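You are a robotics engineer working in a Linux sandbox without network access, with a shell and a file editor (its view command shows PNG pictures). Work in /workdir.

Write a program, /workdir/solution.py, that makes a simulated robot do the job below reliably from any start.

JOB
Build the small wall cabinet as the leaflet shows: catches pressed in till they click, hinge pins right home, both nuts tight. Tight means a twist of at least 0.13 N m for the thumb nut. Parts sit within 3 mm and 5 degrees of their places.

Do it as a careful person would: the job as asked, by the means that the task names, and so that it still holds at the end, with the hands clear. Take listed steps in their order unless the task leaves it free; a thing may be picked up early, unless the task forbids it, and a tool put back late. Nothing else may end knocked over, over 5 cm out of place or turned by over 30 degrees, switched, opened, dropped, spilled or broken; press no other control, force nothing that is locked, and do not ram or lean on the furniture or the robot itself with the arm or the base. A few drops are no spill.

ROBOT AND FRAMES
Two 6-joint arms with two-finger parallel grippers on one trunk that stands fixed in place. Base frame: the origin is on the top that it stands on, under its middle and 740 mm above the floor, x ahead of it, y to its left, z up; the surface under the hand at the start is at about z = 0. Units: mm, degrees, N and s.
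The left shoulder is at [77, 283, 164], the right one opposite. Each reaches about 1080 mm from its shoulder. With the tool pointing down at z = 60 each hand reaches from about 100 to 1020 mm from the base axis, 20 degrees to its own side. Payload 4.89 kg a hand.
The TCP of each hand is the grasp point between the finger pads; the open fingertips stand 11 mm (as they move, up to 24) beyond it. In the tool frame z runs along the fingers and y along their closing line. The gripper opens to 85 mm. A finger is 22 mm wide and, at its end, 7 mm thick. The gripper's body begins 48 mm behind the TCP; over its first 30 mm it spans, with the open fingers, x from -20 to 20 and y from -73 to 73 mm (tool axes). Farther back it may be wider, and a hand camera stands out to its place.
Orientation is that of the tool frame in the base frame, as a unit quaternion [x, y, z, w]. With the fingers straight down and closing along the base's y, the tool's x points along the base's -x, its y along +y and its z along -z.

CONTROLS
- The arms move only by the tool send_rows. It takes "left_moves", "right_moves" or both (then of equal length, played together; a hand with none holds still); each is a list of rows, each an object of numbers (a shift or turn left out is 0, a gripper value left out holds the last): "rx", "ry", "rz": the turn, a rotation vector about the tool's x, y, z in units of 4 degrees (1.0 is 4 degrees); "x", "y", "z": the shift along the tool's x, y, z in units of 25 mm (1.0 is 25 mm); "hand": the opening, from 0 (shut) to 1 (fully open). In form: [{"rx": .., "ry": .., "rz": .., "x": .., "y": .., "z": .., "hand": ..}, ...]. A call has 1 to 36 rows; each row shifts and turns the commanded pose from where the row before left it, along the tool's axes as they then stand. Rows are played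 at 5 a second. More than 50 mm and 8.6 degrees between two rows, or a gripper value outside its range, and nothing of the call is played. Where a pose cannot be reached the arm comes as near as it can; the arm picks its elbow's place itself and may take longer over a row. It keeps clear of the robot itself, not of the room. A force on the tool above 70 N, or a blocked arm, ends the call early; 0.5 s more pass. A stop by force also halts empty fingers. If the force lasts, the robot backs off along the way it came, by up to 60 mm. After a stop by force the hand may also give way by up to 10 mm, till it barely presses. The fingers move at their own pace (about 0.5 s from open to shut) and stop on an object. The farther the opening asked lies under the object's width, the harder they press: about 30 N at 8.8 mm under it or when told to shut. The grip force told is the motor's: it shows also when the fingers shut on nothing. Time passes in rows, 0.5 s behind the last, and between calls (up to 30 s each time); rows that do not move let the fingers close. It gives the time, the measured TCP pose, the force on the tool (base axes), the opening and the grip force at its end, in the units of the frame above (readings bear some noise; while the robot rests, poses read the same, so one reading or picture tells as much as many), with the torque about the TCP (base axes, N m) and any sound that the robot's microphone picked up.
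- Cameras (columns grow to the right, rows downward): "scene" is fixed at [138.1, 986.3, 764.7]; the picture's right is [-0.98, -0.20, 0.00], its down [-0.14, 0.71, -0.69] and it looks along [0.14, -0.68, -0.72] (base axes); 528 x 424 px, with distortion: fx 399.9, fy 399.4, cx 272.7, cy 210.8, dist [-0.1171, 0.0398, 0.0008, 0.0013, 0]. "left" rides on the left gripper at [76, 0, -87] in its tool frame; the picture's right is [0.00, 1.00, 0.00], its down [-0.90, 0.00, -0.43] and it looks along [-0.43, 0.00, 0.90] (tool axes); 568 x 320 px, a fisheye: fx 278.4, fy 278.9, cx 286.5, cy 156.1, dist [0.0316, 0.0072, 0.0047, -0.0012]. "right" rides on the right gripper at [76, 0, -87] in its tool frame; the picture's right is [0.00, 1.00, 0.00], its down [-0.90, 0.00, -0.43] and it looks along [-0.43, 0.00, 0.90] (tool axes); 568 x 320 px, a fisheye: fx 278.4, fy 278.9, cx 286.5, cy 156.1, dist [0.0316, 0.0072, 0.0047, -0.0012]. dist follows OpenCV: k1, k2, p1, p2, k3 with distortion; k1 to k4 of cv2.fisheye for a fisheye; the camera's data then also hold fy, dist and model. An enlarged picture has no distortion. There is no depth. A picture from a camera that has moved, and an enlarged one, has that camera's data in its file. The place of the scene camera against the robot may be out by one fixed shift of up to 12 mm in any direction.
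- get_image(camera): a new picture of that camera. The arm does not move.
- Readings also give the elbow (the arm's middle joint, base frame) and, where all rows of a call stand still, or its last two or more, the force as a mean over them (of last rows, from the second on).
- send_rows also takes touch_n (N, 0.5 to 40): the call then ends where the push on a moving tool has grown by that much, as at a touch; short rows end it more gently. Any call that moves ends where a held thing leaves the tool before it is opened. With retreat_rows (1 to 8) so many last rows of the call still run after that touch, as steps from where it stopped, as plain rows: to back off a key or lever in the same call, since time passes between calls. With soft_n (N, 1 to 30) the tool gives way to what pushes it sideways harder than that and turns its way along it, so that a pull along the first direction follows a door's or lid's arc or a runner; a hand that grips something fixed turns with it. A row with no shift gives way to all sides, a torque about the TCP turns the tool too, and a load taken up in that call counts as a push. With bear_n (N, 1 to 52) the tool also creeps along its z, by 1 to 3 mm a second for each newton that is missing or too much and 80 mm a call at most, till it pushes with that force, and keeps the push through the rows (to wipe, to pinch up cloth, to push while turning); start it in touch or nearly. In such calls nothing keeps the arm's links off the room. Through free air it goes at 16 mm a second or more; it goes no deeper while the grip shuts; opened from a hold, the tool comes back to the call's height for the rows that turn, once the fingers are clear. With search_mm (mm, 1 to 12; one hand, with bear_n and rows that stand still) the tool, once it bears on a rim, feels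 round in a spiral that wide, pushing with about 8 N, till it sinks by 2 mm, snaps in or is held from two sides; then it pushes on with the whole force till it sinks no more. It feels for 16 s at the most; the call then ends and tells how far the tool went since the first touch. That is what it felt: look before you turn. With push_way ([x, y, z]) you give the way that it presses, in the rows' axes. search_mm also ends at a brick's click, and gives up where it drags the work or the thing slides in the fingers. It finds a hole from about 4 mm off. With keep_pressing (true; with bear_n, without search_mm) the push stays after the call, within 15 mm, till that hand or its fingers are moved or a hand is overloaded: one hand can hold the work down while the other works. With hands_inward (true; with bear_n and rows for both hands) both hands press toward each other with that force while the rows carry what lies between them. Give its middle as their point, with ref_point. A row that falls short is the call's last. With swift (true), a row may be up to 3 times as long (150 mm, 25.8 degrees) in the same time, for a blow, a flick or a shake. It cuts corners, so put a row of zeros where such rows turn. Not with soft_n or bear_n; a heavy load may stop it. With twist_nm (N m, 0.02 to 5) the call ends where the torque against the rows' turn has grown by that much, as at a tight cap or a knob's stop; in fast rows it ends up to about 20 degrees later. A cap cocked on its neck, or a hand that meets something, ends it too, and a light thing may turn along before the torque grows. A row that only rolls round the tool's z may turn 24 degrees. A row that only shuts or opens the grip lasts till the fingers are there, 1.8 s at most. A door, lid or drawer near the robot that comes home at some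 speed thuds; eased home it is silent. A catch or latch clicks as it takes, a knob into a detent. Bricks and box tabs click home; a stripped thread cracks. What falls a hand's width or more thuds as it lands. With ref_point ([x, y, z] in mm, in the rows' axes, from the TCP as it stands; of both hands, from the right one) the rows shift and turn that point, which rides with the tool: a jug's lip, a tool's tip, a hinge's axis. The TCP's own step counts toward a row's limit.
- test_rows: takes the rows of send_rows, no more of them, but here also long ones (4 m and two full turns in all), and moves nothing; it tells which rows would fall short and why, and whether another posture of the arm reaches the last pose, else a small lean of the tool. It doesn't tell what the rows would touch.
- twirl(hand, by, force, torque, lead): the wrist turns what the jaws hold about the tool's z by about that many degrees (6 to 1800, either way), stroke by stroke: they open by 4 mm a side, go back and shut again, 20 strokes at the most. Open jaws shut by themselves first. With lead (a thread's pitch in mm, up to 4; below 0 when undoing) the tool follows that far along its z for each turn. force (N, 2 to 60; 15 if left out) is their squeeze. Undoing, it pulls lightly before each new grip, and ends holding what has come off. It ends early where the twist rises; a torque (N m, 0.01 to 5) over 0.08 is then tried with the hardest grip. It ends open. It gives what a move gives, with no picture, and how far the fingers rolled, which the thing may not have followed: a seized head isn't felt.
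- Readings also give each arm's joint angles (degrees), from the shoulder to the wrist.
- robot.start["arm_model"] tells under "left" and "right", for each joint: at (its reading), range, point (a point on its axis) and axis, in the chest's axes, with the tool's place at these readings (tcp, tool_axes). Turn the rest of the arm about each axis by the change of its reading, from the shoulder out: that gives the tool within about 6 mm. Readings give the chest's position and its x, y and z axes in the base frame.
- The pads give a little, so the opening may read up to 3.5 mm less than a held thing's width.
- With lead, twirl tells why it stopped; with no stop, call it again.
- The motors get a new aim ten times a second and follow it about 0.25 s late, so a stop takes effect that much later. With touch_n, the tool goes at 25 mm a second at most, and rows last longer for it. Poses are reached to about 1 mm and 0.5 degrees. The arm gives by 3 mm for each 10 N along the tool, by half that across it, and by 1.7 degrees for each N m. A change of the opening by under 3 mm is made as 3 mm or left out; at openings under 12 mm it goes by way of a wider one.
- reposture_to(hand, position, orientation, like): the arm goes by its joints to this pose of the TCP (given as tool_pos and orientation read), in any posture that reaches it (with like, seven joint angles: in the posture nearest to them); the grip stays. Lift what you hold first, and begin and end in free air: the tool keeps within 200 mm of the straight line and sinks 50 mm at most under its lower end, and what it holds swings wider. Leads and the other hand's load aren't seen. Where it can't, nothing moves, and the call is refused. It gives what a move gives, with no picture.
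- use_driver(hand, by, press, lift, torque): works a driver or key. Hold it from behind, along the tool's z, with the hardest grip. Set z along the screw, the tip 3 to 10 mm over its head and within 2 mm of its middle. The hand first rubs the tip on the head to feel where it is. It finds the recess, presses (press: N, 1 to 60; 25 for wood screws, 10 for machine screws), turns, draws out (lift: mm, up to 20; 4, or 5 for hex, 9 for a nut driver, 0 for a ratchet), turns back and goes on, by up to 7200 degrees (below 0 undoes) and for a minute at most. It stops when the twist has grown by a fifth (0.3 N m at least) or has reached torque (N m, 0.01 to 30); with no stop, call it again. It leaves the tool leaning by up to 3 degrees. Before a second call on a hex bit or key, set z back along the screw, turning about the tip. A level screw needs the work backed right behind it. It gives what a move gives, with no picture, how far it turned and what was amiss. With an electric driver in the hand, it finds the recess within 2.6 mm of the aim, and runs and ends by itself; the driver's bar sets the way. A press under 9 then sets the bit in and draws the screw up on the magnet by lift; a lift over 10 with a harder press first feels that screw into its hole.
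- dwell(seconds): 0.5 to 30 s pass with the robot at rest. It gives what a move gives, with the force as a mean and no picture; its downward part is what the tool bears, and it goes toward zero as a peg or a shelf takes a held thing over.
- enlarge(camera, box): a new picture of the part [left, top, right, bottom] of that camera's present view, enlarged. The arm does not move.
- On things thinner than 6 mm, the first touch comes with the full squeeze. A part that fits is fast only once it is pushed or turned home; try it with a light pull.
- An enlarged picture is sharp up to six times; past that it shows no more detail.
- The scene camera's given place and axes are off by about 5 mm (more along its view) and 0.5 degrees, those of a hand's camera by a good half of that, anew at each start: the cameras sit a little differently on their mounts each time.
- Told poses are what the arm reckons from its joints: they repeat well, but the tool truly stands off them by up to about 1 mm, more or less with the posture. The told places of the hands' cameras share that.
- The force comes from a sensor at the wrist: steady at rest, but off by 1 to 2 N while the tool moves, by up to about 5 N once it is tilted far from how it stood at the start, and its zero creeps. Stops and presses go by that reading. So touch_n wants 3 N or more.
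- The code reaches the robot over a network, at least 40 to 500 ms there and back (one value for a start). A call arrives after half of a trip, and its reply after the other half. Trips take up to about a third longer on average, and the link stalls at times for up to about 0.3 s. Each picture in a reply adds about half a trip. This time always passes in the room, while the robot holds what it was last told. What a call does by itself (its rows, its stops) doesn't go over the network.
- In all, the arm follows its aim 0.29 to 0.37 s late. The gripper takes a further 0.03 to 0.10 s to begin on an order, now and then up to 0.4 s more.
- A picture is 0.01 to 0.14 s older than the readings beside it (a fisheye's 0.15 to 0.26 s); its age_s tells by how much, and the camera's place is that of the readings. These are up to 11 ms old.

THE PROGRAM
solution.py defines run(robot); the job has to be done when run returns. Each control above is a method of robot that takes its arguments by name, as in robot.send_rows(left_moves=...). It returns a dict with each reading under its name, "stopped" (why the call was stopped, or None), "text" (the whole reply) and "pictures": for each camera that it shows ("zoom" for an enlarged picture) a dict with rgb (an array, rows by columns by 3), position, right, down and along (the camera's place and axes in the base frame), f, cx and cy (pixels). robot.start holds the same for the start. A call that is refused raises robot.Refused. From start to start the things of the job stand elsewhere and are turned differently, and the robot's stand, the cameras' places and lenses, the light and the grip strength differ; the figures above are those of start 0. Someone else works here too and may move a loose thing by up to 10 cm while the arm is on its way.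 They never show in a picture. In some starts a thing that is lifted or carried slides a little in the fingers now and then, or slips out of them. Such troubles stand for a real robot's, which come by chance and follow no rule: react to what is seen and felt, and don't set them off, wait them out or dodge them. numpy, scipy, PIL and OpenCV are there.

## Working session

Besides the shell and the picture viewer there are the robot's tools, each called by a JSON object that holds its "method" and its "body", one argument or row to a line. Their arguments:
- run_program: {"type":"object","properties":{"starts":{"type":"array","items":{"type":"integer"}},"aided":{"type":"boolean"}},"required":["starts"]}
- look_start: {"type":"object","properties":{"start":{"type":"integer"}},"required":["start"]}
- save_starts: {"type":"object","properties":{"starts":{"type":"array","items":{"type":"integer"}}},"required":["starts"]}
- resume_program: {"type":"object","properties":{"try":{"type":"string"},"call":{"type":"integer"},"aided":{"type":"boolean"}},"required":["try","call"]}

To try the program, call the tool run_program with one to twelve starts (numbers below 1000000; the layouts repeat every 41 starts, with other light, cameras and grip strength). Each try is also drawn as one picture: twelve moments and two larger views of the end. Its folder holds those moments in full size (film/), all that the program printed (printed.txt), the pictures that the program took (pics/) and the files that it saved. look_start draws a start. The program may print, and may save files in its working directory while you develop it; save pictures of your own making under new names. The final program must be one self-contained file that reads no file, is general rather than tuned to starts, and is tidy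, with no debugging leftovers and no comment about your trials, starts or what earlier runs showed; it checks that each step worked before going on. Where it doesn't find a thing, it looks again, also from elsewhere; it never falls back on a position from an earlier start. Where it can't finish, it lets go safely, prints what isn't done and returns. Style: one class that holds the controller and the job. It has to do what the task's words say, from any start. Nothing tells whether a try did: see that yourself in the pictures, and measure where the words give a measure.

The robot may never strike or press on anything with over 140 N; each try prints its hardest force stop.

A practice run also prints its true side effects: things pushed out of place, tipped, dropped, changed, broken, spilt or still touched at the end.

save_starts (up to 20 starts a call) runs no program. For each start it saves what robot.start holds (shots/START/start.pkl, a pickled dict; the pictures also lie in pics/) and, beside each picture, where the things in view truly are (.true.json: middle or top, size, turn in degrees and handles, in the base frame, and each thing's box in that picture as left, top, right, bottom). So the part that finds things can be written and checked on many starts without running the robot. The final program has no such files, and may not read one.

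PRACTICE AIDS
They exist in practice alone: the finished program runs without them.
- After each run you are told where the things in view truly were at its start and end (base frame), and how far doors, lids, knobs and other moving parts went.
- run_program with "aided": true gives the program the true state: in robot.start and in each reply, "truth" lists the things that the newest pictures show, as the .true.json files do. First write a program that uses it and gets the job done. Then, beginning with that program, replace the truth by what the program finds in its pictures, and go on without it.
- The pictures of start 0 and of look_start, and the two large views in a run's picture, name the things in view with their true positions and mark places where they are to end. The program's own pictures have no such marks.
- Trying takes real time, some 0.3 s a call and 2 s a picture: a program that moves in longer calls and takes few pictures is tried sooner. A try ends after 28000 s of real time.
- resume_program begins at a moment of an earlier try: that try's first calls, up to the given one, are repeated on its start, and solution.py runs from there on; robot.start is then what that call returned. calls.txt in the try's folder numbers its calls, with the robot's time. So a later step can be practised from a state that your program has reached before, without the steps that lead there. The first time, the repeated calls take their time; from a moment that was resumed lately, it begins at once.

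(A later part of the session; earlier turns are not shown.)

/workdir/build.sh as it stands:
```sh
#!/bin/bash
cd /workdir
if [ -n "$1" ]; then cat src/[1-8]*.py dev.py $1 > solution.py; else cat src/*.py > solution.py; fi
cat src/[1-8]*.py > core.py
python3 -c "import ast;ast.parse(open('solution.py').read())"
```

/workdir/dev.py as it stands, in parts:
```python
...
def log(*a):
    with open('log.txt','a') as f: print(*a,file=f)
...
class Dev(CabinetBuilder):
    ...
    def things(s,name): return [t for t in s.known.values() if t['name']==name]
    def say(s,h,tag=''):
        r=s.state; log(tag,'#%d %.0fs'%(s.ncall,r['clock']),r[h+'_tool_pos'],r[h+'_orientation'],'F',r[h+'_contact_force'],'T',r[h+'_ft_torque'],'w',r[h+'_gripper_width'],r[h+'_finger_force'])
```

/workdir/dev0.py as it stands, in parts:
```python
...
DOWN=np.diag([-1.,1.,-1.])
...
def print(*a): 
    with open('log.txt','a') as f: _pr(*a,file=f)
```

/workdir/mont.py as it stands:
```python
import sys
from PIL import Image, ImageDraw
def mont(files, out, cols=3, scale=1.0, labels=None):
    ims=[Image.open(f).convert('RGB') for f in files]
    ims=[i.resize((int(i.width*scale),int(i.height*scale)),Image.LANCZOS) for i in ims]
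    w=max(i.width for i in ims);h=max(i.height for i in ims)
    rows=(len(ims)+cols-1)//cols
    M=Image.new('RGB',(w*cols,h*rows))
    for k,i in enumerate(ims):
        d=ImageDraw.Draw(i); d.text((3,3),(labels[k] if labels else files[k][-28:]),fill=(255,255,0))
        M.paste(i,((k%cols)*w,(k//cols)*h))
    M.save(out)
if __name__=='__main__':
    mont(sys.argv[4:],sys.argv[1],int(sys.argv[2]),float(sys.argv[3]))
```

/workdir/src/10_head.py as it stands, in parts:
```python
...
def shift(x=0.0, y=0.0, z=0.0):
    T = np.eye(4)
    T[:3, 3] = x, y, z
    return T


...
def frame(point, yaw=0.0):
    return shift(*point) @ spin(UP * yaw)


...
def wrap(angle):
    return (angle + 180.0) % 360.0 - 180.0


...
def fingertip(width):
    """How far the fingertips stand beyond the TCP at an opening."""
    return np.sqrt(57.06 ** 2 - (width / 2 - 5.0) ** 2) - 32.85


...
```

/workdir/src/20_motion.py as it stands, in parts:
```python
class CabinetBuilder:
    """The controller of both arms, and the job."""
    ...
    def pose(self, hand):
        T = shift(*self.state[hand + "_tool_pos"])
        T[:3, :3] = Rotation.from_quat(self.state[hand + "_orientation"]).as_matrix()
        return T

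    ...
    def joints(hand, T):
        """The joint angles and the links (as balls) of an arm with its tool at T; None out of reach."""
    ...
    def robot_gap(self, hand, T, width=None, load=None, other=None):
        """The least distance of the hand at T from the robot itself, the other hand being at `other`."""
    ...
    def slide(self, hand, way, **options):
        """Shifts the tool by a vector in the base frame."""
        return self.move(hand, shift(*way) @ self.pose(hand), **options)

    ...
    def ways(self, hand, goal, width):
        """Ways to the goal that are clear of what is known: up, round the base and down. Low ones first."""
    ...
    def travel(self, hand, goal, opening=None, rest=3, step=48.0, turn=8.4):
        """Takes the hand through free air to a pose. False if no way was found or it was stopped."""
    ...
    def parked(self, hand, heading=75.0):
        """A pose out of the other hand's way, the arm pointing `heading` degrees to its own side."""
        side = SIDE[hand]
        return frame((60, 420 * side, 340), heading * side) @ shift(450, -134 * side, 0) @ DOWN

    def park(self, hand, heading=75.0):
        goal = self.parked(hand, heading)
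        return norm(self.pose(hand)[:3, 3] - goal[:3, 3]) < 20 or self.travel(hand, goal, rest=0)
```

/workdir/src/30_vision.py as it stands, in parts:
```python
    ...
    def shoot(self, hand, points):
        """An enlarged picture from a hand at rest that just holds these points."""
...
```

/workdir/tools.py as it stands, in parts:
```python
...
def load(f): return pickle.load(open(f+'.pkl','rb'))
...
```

View /workdir/start0/pics/000_scene.png

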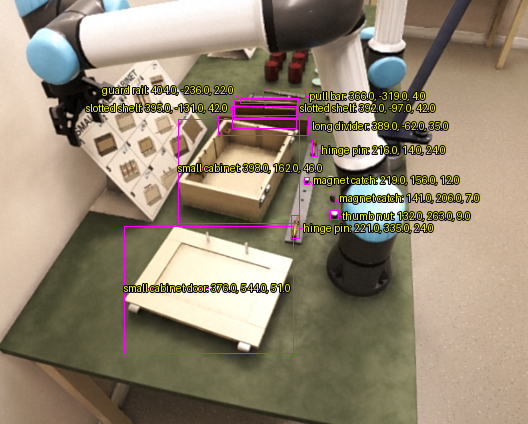

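```bash
cd /workdir && ls shots/0 shots/0/pics runs/007_start9 runs/007_start9/pics runs/008_start9/pics runs/010_start9/pics runs/011_start9/pics; python3 -c "
import json,glob
for f in sorted(glob.glob('shots/9/pics/*.true.json'))[:3]:
    d=json.load(open(f)); print(f)
    for t in (d if isinstance(d,list) else d['things']): print(t)
" | cut -c1-260 | head -60
```

```text
runs/007_start9:
bar.pkl
bar.png
cab_block.pkl
cab_block.png
cab_end.pkl
cab_end.png
cab_far.pkl
cab_far.png
cab_kn.pkl
cab_kn.png
cab_kn2.pkl
cab_kn2.png
cab_kn3.pkl
cab_kn3.png
cab_top.pkl
cab_top.png
calls.txt
door_kn.pkl
door_kn.png
door_side.pkl
door_side.png
door_stud.pkl
door_stud.png
door_top.pkl
door_top.png
film
film.png
mc.pkl
mc.png
mc2.pkl
mc2.png
nut.pkl
nut.png
pics
pin.pkl
pin.png
pin2.pkl
pin2.png
printed.txt
rack_end.pkl
rack_end.png
rack_side.pkl
rack_side.png
rack_top.pkl
rack_top.png
solution.py
sp.pkl
sp.png

runs/007_start9/pics:
000_left.json
000_left.png
000_right.json
000_right.png
000_scene.json
000_scene.png
005_zoom.json
005_zoom.png
007_zoom.json
007_zoom.png
010_zoom.json
010_zoom.png
012_zoom.json
012_zoom.png
016_zoom.json
016_zoom.png
018_zoom.json
018_zoom.png
020_zoom.json
020_zoom.png
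022_zoom.json
022_zoom.png
025_zoom.json
025_zoom.png
027_zoom.json
027_zoom.png
029_zoom.json
029_zoom.png
032_zoom.json
032_zoom.png
035_zoom.json
035_zoom.png
037_zoom.json
037_zoom.png
039_zoom.json
039_zoom.png
041_zoom.json
041_zoom.png
043_zoom.json
043_zoom.png
048_zoom.json
048_zoom.png
051_zoom.json
051_zoom.png
053_zoom.json
053_zoom.png
056_zoom.json
056_zoom.png

runs/008_start9/pics:
000_left.json
000_left.png
000_right.json
000_right.png
000_scene.json
000_scene.png
008_zoom.json
008_zoom.png
013_zoom.json
013_zoom.png
017_zoom.json
017_zoom.png
020_zoom.json
020_zoom.png
023_zoom.json
023_zoom.png
027_zoom.json
027_zoom.png
031_zoom.json
031_zoom.png
035_zoom.json
035_zoom.png
040_zoom.json
040_zoom.png
044_zoom.json
044_zoom.png
048_zoom.json
048_zoom.png
051_zoom.json
051_zoom.png
054_zoom.json
054_zoom.png
058_zoom.json
058_zoom.png
061_zoom.json
061_zoom.png

runs/010_start9/pics:
000_left.json
000_left.png
000_right.json
000_right.png
000_scene.json
000_scene.png
028_zoom.json
028_zoom.png
030_zoom.json
030_zoom.png
032_zoom.json
032_zoom.png
035_zoom.json
035_zoom.png
037_zoom.json
037_zoom.png

runs/011_start9/pics:
000_left.json
000_left.png
000_right.json
000_right.png
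000_scene.json
000_scene.png
003_zoom.json
003_zoom.png
007_zoom.json
007_zoom.png
011_zoom.json
011_zoom.png
017_zoom.json
017_zoom.png
021_zoom.json
021_zoom.png
030_zoom.json
030_zoom.png
034_zoom.json
034_zoom.png
038_zoom.json
038_zoom.png
042_zoom.json
042_zoom.png
045_zoom.json
045_zoom.png
049_zoom.json
049_zoom.png
053_zoom.json
053_zoom.png
057_zoom.json
057_zoom.png
061_zoom.json
061_zoom.png
067_zoom.json
067_zoom.png
071_zoom.json
071_zoom.png
074_zoom.json
074_zoom.png
078_zoom.json
078_zoom.png

shots/0:
pics
start.pkl

shots/0/pics:
000_left.json
000_left.png
000_left.true.json
000_right.json
000_right.png
000_right.true.json
000_scene.json
000_scene.png
000_scene.true.json
shots/9/pics/000_left.true.json
{'name': 'small cabinet', 'centre': [409.0, 181.0, 46.0], 'size': [300.0, 234.0, 92.0], 'yaw': -91.0, 'tilt': 0, 'foot_top_z': [0.0, 92.0], 'box': [-1, -176, 286, 54]}
{'name': 'slotted shelf', 'centre': [410.0, -74.0, 42.0], 'size': [204.0, 6.0, 72.0], 'yaw': 5.0, 'tilt': 0, 'foot_top_z': [6.0, 78.0], 'box': [-34, -128, 103, 57]}
{'name': 'slotted shelf', 'centre': [413.0, -109.0, 42.0], 'size': [204.0, 6.0, 72.0], 'yaw': 5.0, 'tilt': 0, 'foot_top_z': [6.0, 78.0], 'box': [-40, -122, 99, 63]}
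{'name': 'long divider', 'centre': [407.0, -39.0, 35.0], 'size': [284.0, 6.0, 58.0], 'yaw': 5.0, 'tilt': 0, 'foot_top_z': [6.0, 64.0], 'box': [-30, -159, 144, 74]}
{'name': 'guard rail', 'centre': [417.0, -144.0, 22.0], 'size': [8.0, 8.0, 205.0], 'yaw': -85.0, 'tilt': 90, 'foot_top_z': [18.0, 26.0], 'box': [-2, -37, 50, 50]}
{'name': 'guard rail', 'centre': [420.0, -179.0, 22.0], 'size': [8.0, 8.0, 205.0], 'yaw': -85.0, 'tilt': 90, 'foot_top_z': [18.0, 26.0], 'box': [-34, -86, 60, 63]}
{'name': 'guard rail', 'centre': [423.0, -214.0, 22.0], 'size': [8.0, 8.0, 205.0], 'yaw': -85.0, 'tilt': 90, 'foot_top_z': [18.0, 26.0], 'box': [-41, -78, 48, 67]}
{'name': 'small cabinet door', 'centre': [435.0, 562.0, 51.0], 'size': [300.0, 233.0, 54.0], 'yaw': -170.0, 'tilt': 0, 'foot_top_z': [24.0, 78.0], 'box': [343, -166, 557, 88]}
{'name': 'hinge pin', 'centre': [206.0, 365.0, 24.0], 'size': [12.0, 12.0, 71.0], 'yaw': 15.0, 'tilt': 90, 'foot_top_z': [18.0, 30.0]}
{'name': 'spacer', 'centre': [130.0, 142.0, 10.0], 'size': [14.0, 14.0, 20.0], 'yaw': -134.0, 'tilt': 0, 'foot_top_z': [0.0, 20.0]}
{'name': 'hinge pin', 'centre': [204.0, 44.0, 24.0], 'size': [12.0, 12.0, 71.0], 'yaw': 164.0, 'tilt': 90, 'foot_top_z': [18.0, 30.0]}
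{'name': 'spacer', 'centre': [256.0, 39.0, 10.0], 'size': [14.0, 14.0, 20.0], 'yaw': 155.0, 'tilt': 0, 'foot_top_z': [0.0, 20.0]}
{'name': 'pull bar', 'centre': [314.0, -342.0, 4.0], 'size': [160.0, 16.0, 8.0], 'yaw': 19.0, 'tilt': 0, 'foot_top_z': [0.0, 8.0], 'box': [-26, -14, -17, 0]}
{'name': 'magnet catch', 'centre': [205.0, 222.0, 12.0], 'size': [14.0, 14.0, 21.0], 'yaw': -90.0, 'tilt': 0, 'foot_top_z': [2.0, 23.0]}
{'name': 'thumb nut', 'centre': [131.0, 247.0, 9.0], 'size': [20.0, 20.0, 17.0], 'yaw': -122.0, 'tilt': 0, 'foot_top_z': [0.0, 17.0]}
{'name': 'magnet catch', 'centre': [103.0, 70.0, 7.0], 'size': [14.0, 14.0, 21.0], 'yaw': -138.0, 'tilt': 90, 'foot_top_z': [0.0, 14.0]}
shots/9/pics/000_right.true.json
{'name': 'small cabinet', 'centre': [409.0, 181.0, 46.0], 'size': [300.0, 234.0, 92.0], 'yaw': -91.0, 'tilt': 0, 'foot_top_z': [0.0, 92.0], 'box': [431, -90, 621, 143]}
{'name': 'slotted shelf', 'centre': [410.0, -74.0, 42.0], 'size': [204.0, 6.0, 72.0], 'yaw': 5.0, 'tilt': 0, 'foot_top_z': [6.0, 78.0], 'box': [396, -76, 481, 122]}
{'name': 'slotted shelf', 'centre': [413.0, -109.0, 42.0], 'size': [204.0, 6.0, 72.0], 'yaw': 5.0, 'tilt': 0, 'foot_top_z': [6.0, 78.0], 'box': [373, -76, 448, 122]}
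{'name': 'long divider', 'centre': [407.0, -39.0, 35.0], 'size': [284.0, 6.0, 58.0], 'yaw': 5.0, 'tilt': 0, 'foot_top_z': [6.0, 64.0], 'box': [399, -106, 511, 146]}
{'name': 'guard rail', 'centre': [417.0, -144.0, 22.0], 'size': [8.0, 8.0, 205.0], 'yaw': -85.0, 'tilt': 90, 'foot_top_z': [18.0, 26.0], 'box': [358, -58, 388, 111]}
{'name': 'guard rail', 'centre': [420.0, -179.0, 22.0], 'size': [8.0, 8.0, 205.0], 'yaw': -85.0, 'tilt': 90, 'foot_top_z': [18.0, 26.0], 'box': [334, -57, 353, 112]}
{'name': 'guard rail', 'centre': [423.0, -214.0, 22.0], 'size': [8.0, 8.0, 205.0], 'yaw': -85.0, 'tilt': 90, 'foot_top_z': [18.0, 26.0], 'box': [304, -57, 325, 114]}
{'name': 'small cabinet door', 'centre': [435.0, 562.0, 51.0], 'size': [300.0, 233.0, 54.0], 'yaw': -170.0, 'tilt': 0, 'foot_top_z': [24.0, 78.0], 'box': [607, 121, 621, 167]}
{'name': 'hinge pin', 'centre': [206.0, 365.0, 24.0], 'size': [12.0, 12.0, 71.0], 'yaw': 15.0, 'tilt': 90, 'foot_top_z': [18.0, 30.0]}
{'name': 'spacer', 'centre': [130.0, 142.0, 10.0], 'size': [14.0, 14.0, 20.0], 'yaw': -134.0, 'tilt': 0, 'foot_top_z': [0.0, 20.0], 'box': [535, -119, 545, -111]}
{'name': 'hinge pin', 'centre': [204.0, 44.0, 24.0], 'size': [12.0, 12.0, 71.0], 'yaw': 164.0, 'tilt': 90, 'foot_top_z': [18.0, 30.0], 'box': [477, -117, 526, -88]}
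{'name': 'spacer', 'centre': [256.0, 39.0, 10.0], 'size': [14.0, 14.0, 20.0], 'yaw': 155.0, 'tilt': 0, 'foot_top_z': [0.0, 20.0], 'box': [482, -79, 510, -53]}
{'name': 'pull bar', 'centre': [314.0, -342.0, 4.0], 'size': [160.0, 16.0, 8.0], 'yaw': 19.0, 'tilt': 0, 'foot_top_z': [0.0, 8.0], 'box': [158, -114, 247, 15]}
{'name': 'magnet catch', 'centre': [205.0, 222.0, 12.0], 'size': [14.0, 14.0, 21.0], 'yaw': -90.0, 'tilt': 0, 'foot_top_z': [2.0, 23.0], 'box': [572, -66, 579, -56]}
{'name': 'thumb nut', 'centre': [131.0, 247.0, 9.0], 'size': [20.0, 20.0, 17.0], 'yaw': -122.0, 'tilt': 0, 'foot_top_z': [0.0, 17.0]}
{'name': 'magnet catch', 'centre': [103.0, 70.0, 7.0], 'size': [14.0, 14.0, 21.0], 'yaw': -138.0, 'tilt': 90, 'foot_top_z': [0.0, 14.0]}
shots/9/pics/000_scene.true.json
{'name': 'small cabinet', 'centre': [409.0, 181.0, 46.0], 'size': [300.0, 234.0, 92.0], 'yaw': -91.0, 'tilt': 0, 'foot_top_z': [0.0, 92.0], 'box': [184, 137, 294, 225]}
{'name': 'slotted shelf', 'centre': [410.0, -74.0, 42.0], 'size': [204.0, 6.0, 72.0], 'yaw': 5.0, 'tilt': 0, 'foot_top_z': [6.0, 78.0], 'box': [313, 165, 322, 231]}
{'name': 'slotted shelf', 'centre': [413.0, -109.0, 42.0], 'size': [204.0, 6.0, 72.0], 'yaw': 5.0, 'tilt': 0, 'foot_top_z': [6.0, 78.0], 'box': [322, 166, 332, 232]}
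{'name': 'long divider', 'centre': [407.0, -39.0, 35.0], 'size': [284.0, 6.0, 58.0], 'yaw': 5.0, 'tilt': 0, 'foot_top_z': [6.0, 64.0], 'box': [301, 154, 312, 241]}
{'name': 'guard rail', 'centre': [417.0, -144.0, 22.0], 'size': [8.0, 8.0, 205.0], 'yaw': -85.0, 'tilt': 90, 'foot_top_z': [18.0, 26.0], 'box': [334, 173, 341, 232]}
{'name': 'guard rail', 'centre': [420.0, -179.0, 22.0], 'size': [8.0, 8.0, 205.0], 'yaw': -85.0, 'tilt': 90, 'foot_top_z': [18.0, 26.0], 'box': [345, 175, 350, 233]}
{'name': 'guard rail', 'centre': [423.0, -214.0, 22.0], 'size': [8.0, 8.0, 205.0], 'yaw': -85.0, 'tilt': 90, 'foot_top_z': [18.0, 26.0], 'box': [355, 176, 361, 234]}
{'name': 'small cabinet door', 'centre': [435.0, 562.0, 51.0], 'size': [300.0, 233.0, 54.0], 'yaw': -170.0, 'tilt': 0, 'foot_top_z': [24.0, 78.0], 'box': [106, 115, 175, 186]}
{'name': 'hinge pin', 'centre': [206.0, 365.0, 24.0], 'size': [12.0, 12.0, 71.0], 'yaw': 15.0, 'tilt': 90, 'foot_top_z': [18.0, 30.0], 'box': [166, 228, 183, 234]}
{'name': 'spacer', 'centre': [130.0, 142.0, 10.0], 'size': [14.0, 14.0, 20.0], 'yaw': -134.0, 'tilt': 0, 'foot_top_z': [0.0, 20.0]}
{'name': 'hinge pin', 'centre': [204.0, 44.0, 24.0], 'size': [12.0, 12.0, 71.0], 'yaw': 164.0, 'tilt': 90, 'foot_top_z': [18.0, 30.0], 'box': [257, 250, 280, 256]}
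{'name': 'spacer', 'centre': [256.0, 39.0, 10.0], 'size': [14.0, 14.0, 20.0], 'yaw': 155.0, 'tilt': 0, 'foot_top_z': [0.0, 20.0]}
{'name': 'pull bar', 'centre': [314.0, -342.0, 4.0], 'size': [160.0, 16.0, 8.0], 'yaw': 19.0, 'tilt': 0, 'foot_top_z': [0.0, 8.0], 'box': [383, 221, 398, 269]}
{'name': 'magnet catch', 'centre': [205.0, 222.0, 12.0], 'size': [14.0, 14.0, 21.0], 'yaw': -90.0, 'tilt': 0, 'foot_top_z': [2.0, 23.0]}
{'name': 'thumb nut', 'centre': [131.0, 247.0, 9.0], 'size': [20.0, 20.0, 17.0], 'yaw': -122.0, 'tilt': 0, 'foot_top_z': [0.0, 17.0], 'box': [201, 259, 206, 265]}
{'name': 'magnet catch', 'centre': [103.0, 70.0, 7.0], 'size': [14.0, 14.0, 21.0], 'yaw': -138.0, 'tilt': 90, 'foot_top_z': [0.0, 14.0], 'box': [251, 279, 256, 286]}
```

```bash
cd /workdir && python3 mont.py view/a.png 4 0.7 runs/007_start9/{cab_top,cab_block,cab_kn,cab_far,door_top,door_stud,door_kn,rack_top,rack_end,pin,mc,mc2}.png && python3 mont.py view/b.png 4 0.7 runs/007_start9/{nut,sp,bar,pin2,rack_side,door_side,cab_end,cab_kn2}.png && ls runs/011_start9 runs/008_start9 runs/010_start9
```

```text
runs/008_start9:
cab_block.pkl
cab_block.png
cab_end.pkl
cab_end.png
cab_far.pkl
cab_far.png
cab_kn.pkl
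cab_kn.png
cab_kn2.pkl
cab_kn2.png
cab_kn3.pkl
cab_kn3.png
cab_top.pkl
cab_top.png
cab_top2.pkl
cab_top2.png
calls.txt
film
film.png
mc2.pkl
mc2.png
mc3.pkl
mc3.png
nut.pkl
nut.png
pics
pin.pkl
pin.png
pin2.pkl
pin2.png
printed.txt
solution.py
sp.pkl
sp.png
tray.pkl
tray.png

runs/010_start9:
calls.txt
film
film.png
fing0.pkl
fing0.png
fing20.pkl
fing20.png
fing50.pkl
fing50.png
fing8.pkl
fing8.png
fing85.pkl
fing85.png
log.txt
pics
printed.txt
solution.py

runs/011_start9:
c_b1.pkl
c_b1.png
c_b3.pkl
c_b3.png
c_end.pkl
c_end.png
c_far.pkl
c_far.png
c_k1.pkl
c_k1.png
c_k2.pkl
c_k2.png
c_top.pkl
c_top.png
c_top2.pkl
c_top2.png
c_top3.pkl
c_top3.png
calls.txt
d_kn.pkl
d_kn.png
d_st.pkl
d_st.png
d_st2.pkl
d_st2.png
d_top.pkl
d_top.png
d_top2.pkl
d_top2.png
film
film.png
log.txt
pics
printed.txt
s_div.pkl
s_div.png
s_side.pkl
s_side.png
s_slot.pkl
s_slot.png
s_top.pkl
s_top.png
solution.py
```

View /workdir/view/a.png

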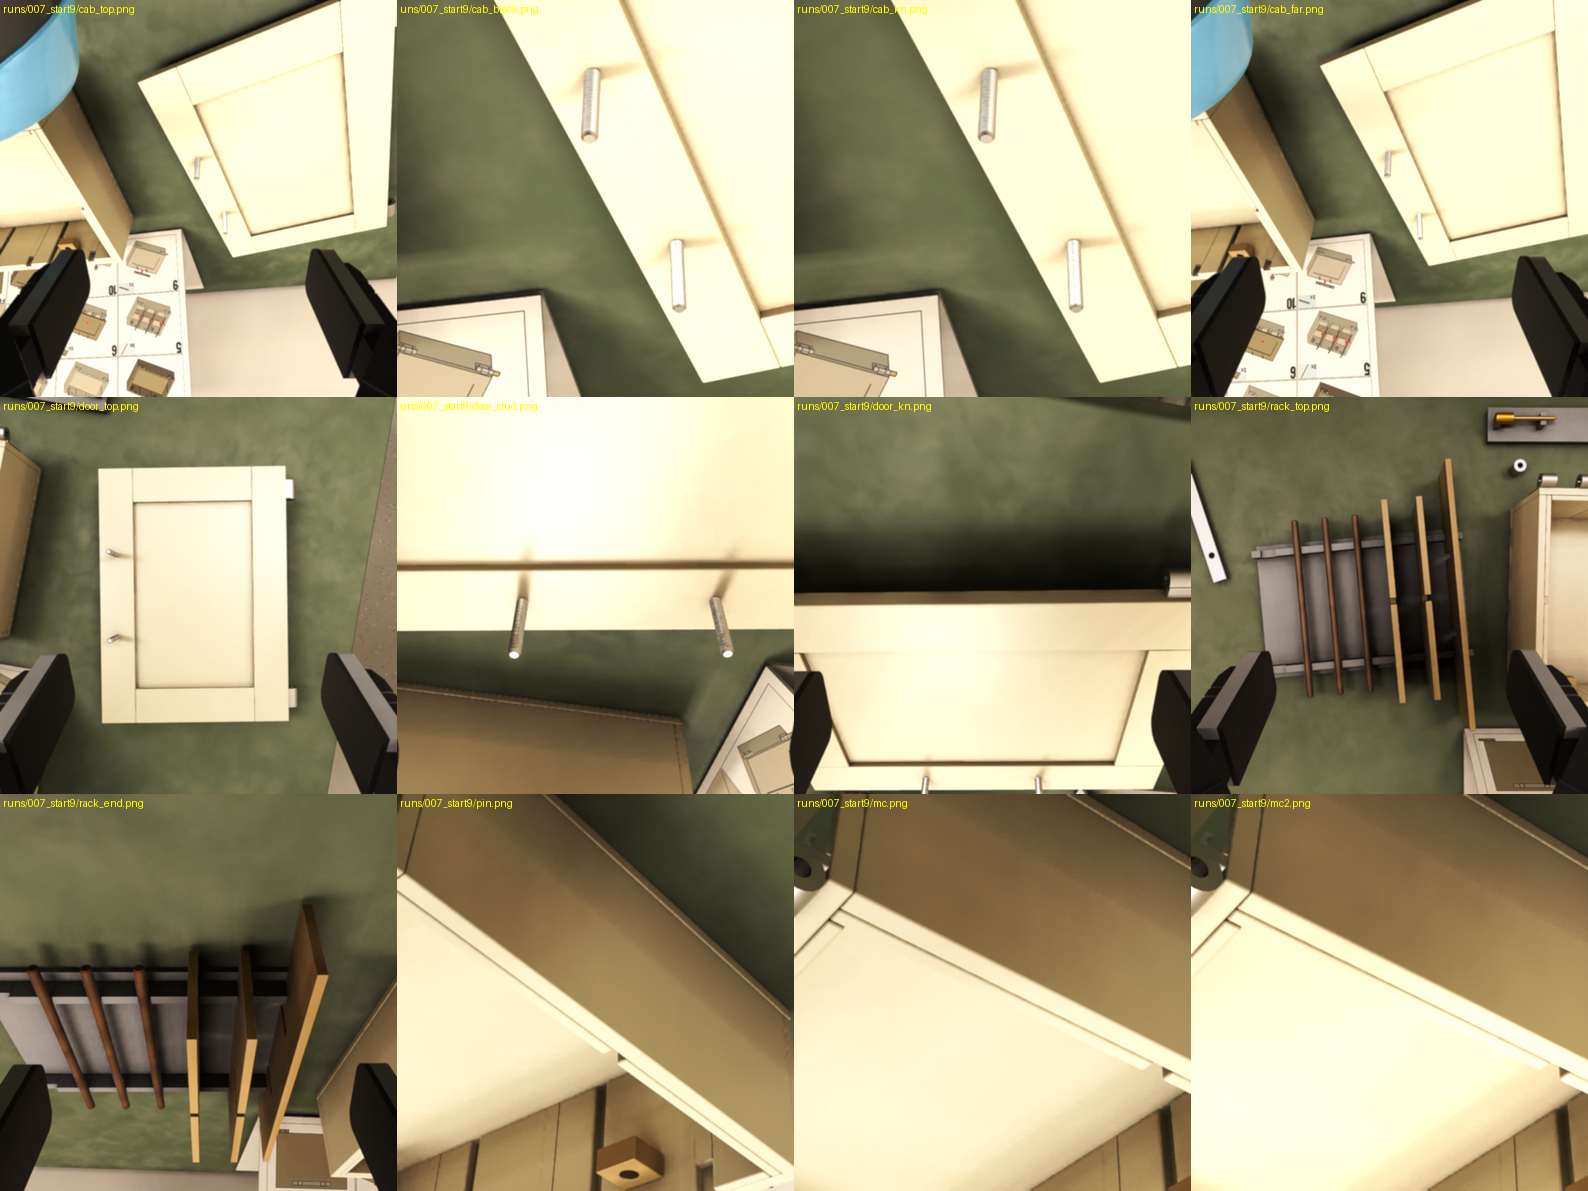

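View /workdir/view/b.png

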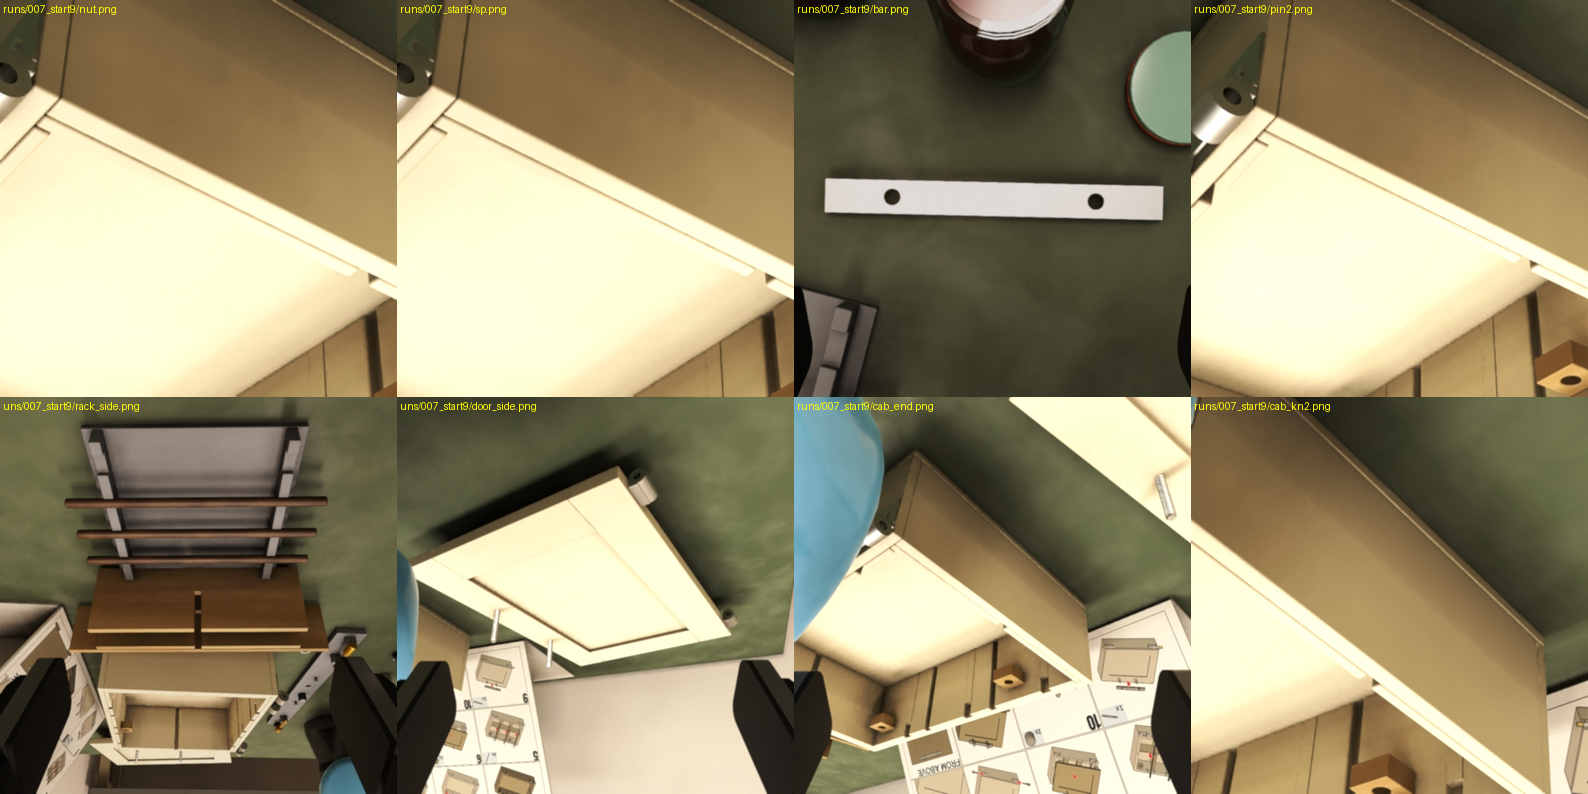

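```bash
cd /workdir && python3 mont.py view/a.png 4 0.7 runs/008_start9/{cab_top,cab_block,cab_kn,cab_kn3,mc2,mc3,nut,sp,pin,pin2,tray}.png runs/010_start9/fing20.png
```

```text
(no output)
```

View /workdir/view/a.png

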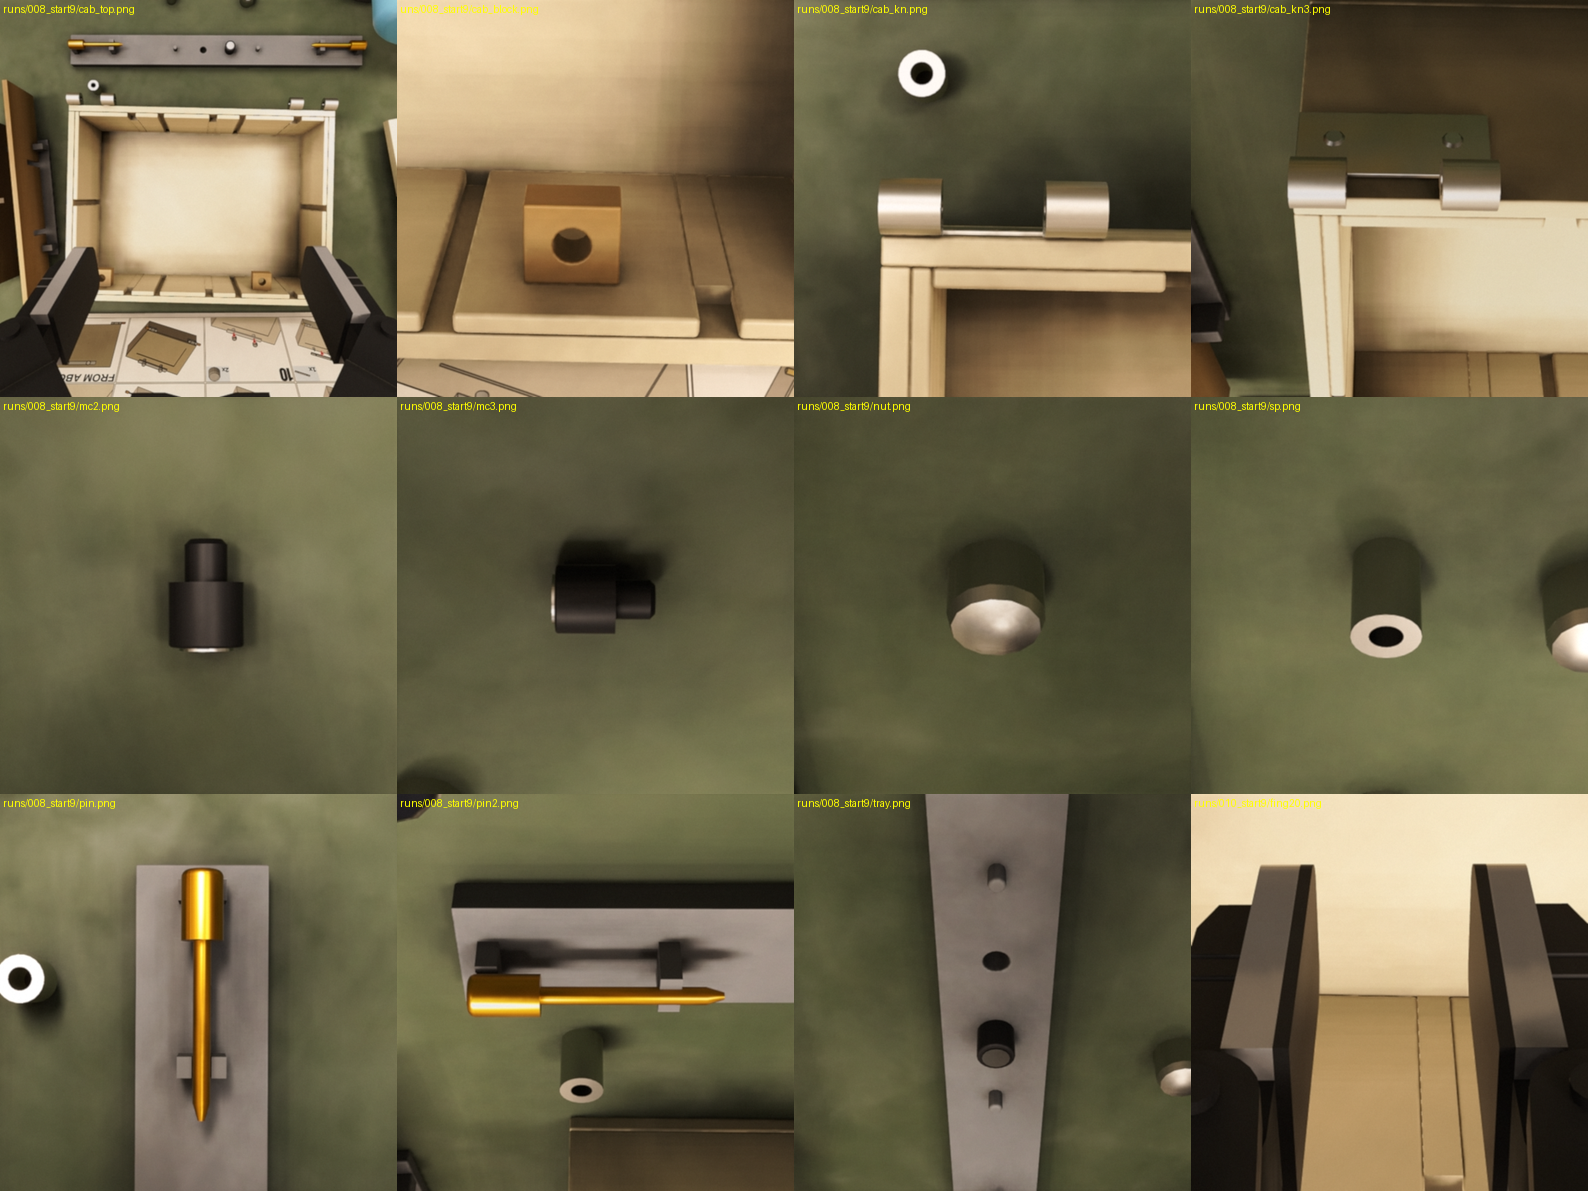

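```bash
cd /workdir && cat > exp.py <<'EOF'

VIEWS=[("left",(520,560,400),0),("left",(430,230,400),0),("left",(330,520,380),-80),("left",(260,170,380),-100),
       ("right",(430,-150,400),0),("right",(300,-380,380),60),("right",(240,-20,380),100)]
def run(robot):
    s=Dev(robot)
    s.solids['leaflet']=[(shift(720,100,140),np.array([170,700,140.]))]
    last=None
    for h,p,yaw in VIEWS:
        if h!=last:
            log('park',s.park(OTHER[h])); last=h
        T=frame(p,yaw)@DOWN
        ok=s.travel(h,T,opening=85); s.say(h,'view %s'%ok)
        s.tag='survey'
        s.shoot(h,at(s.pose(h)@MOUNT,[(-.66,-.9,1),(.66,.42,1)]))
    c=s.things('small cabinet')[0]
    C=frame((*c['centre'][:2],0),c['yaw'])@shift(0,6.75,0)
    s.cabinet=C
    base=wrap(c['yaw']+90); base=(base+45)%90-45
    for h in ('right','left'):
        s.park(OTHER[h])
        s.solids={}
        for k,(dx,z,yaw,w) in enumerate([(0,260,0,85),(-20,260,50,85),(-20,260,-50,85),(-25,135,0,85),(-25,135,0,20)]):
            T=frame(C[:3,3],base+yaw)@shift(dx,0,z)@DOWN
            ok=s.travel(h,T,opening=w,rest=4); s.say(h,'cal %s'%ok)
            if not ok: continue
            s.tag='cal%d'%k
            if z>200: s.shoot(h,at(C,[(x,y,85) for x in(-165,165) for y in (-130,125)]))
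            else: s.shoot(h,at(s.pose(h),[(11,y*(w/2+14),z) for y in(-1,1) for z in (fingertip(w)+8,fingertip(w)-20)]))
        s.slide(h,(0,0,170))
    pickle.dump(list(s.known.values()),open('truth.pkl','wb'))
EOF
./build.sh exp.py && python3 - <<'EOF'
import core, numpy as np, pickle
class R: start=pickle.load(open('shots/9/start.pkl','rb'))
s=core.CabinetBuilder(R)
import time
t=time.time(); print(len(next(s.ways('right',s.parked('right'),85))),time.time()-t)
for h,p,yaw in [("left",(520,560,400),0),("left",(430,230,400),0),("left",(330,520,380),-80),("left",(260,170,380),-100),("right",(430,-150,400),0),("right",(300,-380,380),60),("right",(240,-20,380),100)]:
    T=core.frame(p,yaw)@core.DOWN
    print(h,p,s.joints(h,T)[0].round(),s.robot_gap(h,T,85,other=s.parked(core.OTHER[h])))
EOF
```

```text
16 0.035268306732177734
left (520, 560, 400) [-33.  -4.  86.  82.  90. -33.] 217.08315186649088
left (430, 230, 400) [  8. -13.  93.  81.  90.   8.] 199.08369218739386
left (330, 520, 380) [ -48.  -32.  108.   76.   90. -128.] 63.49938288705431
left (260, 170, 380) [ 27. -27. 105.  78.  90. -73.] 201.8504127895975
right (430, -150, 400) [19. -7. 89. 82. 90. 19.] 205.55878654440414
right (300, -380, 380) [-24. -39. 110.  71.  90. -84.] 117.32510946098705
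right (240, -20, 380) [ 48. -10.  94.  84.  90. -52.] 128.39035531773624
```

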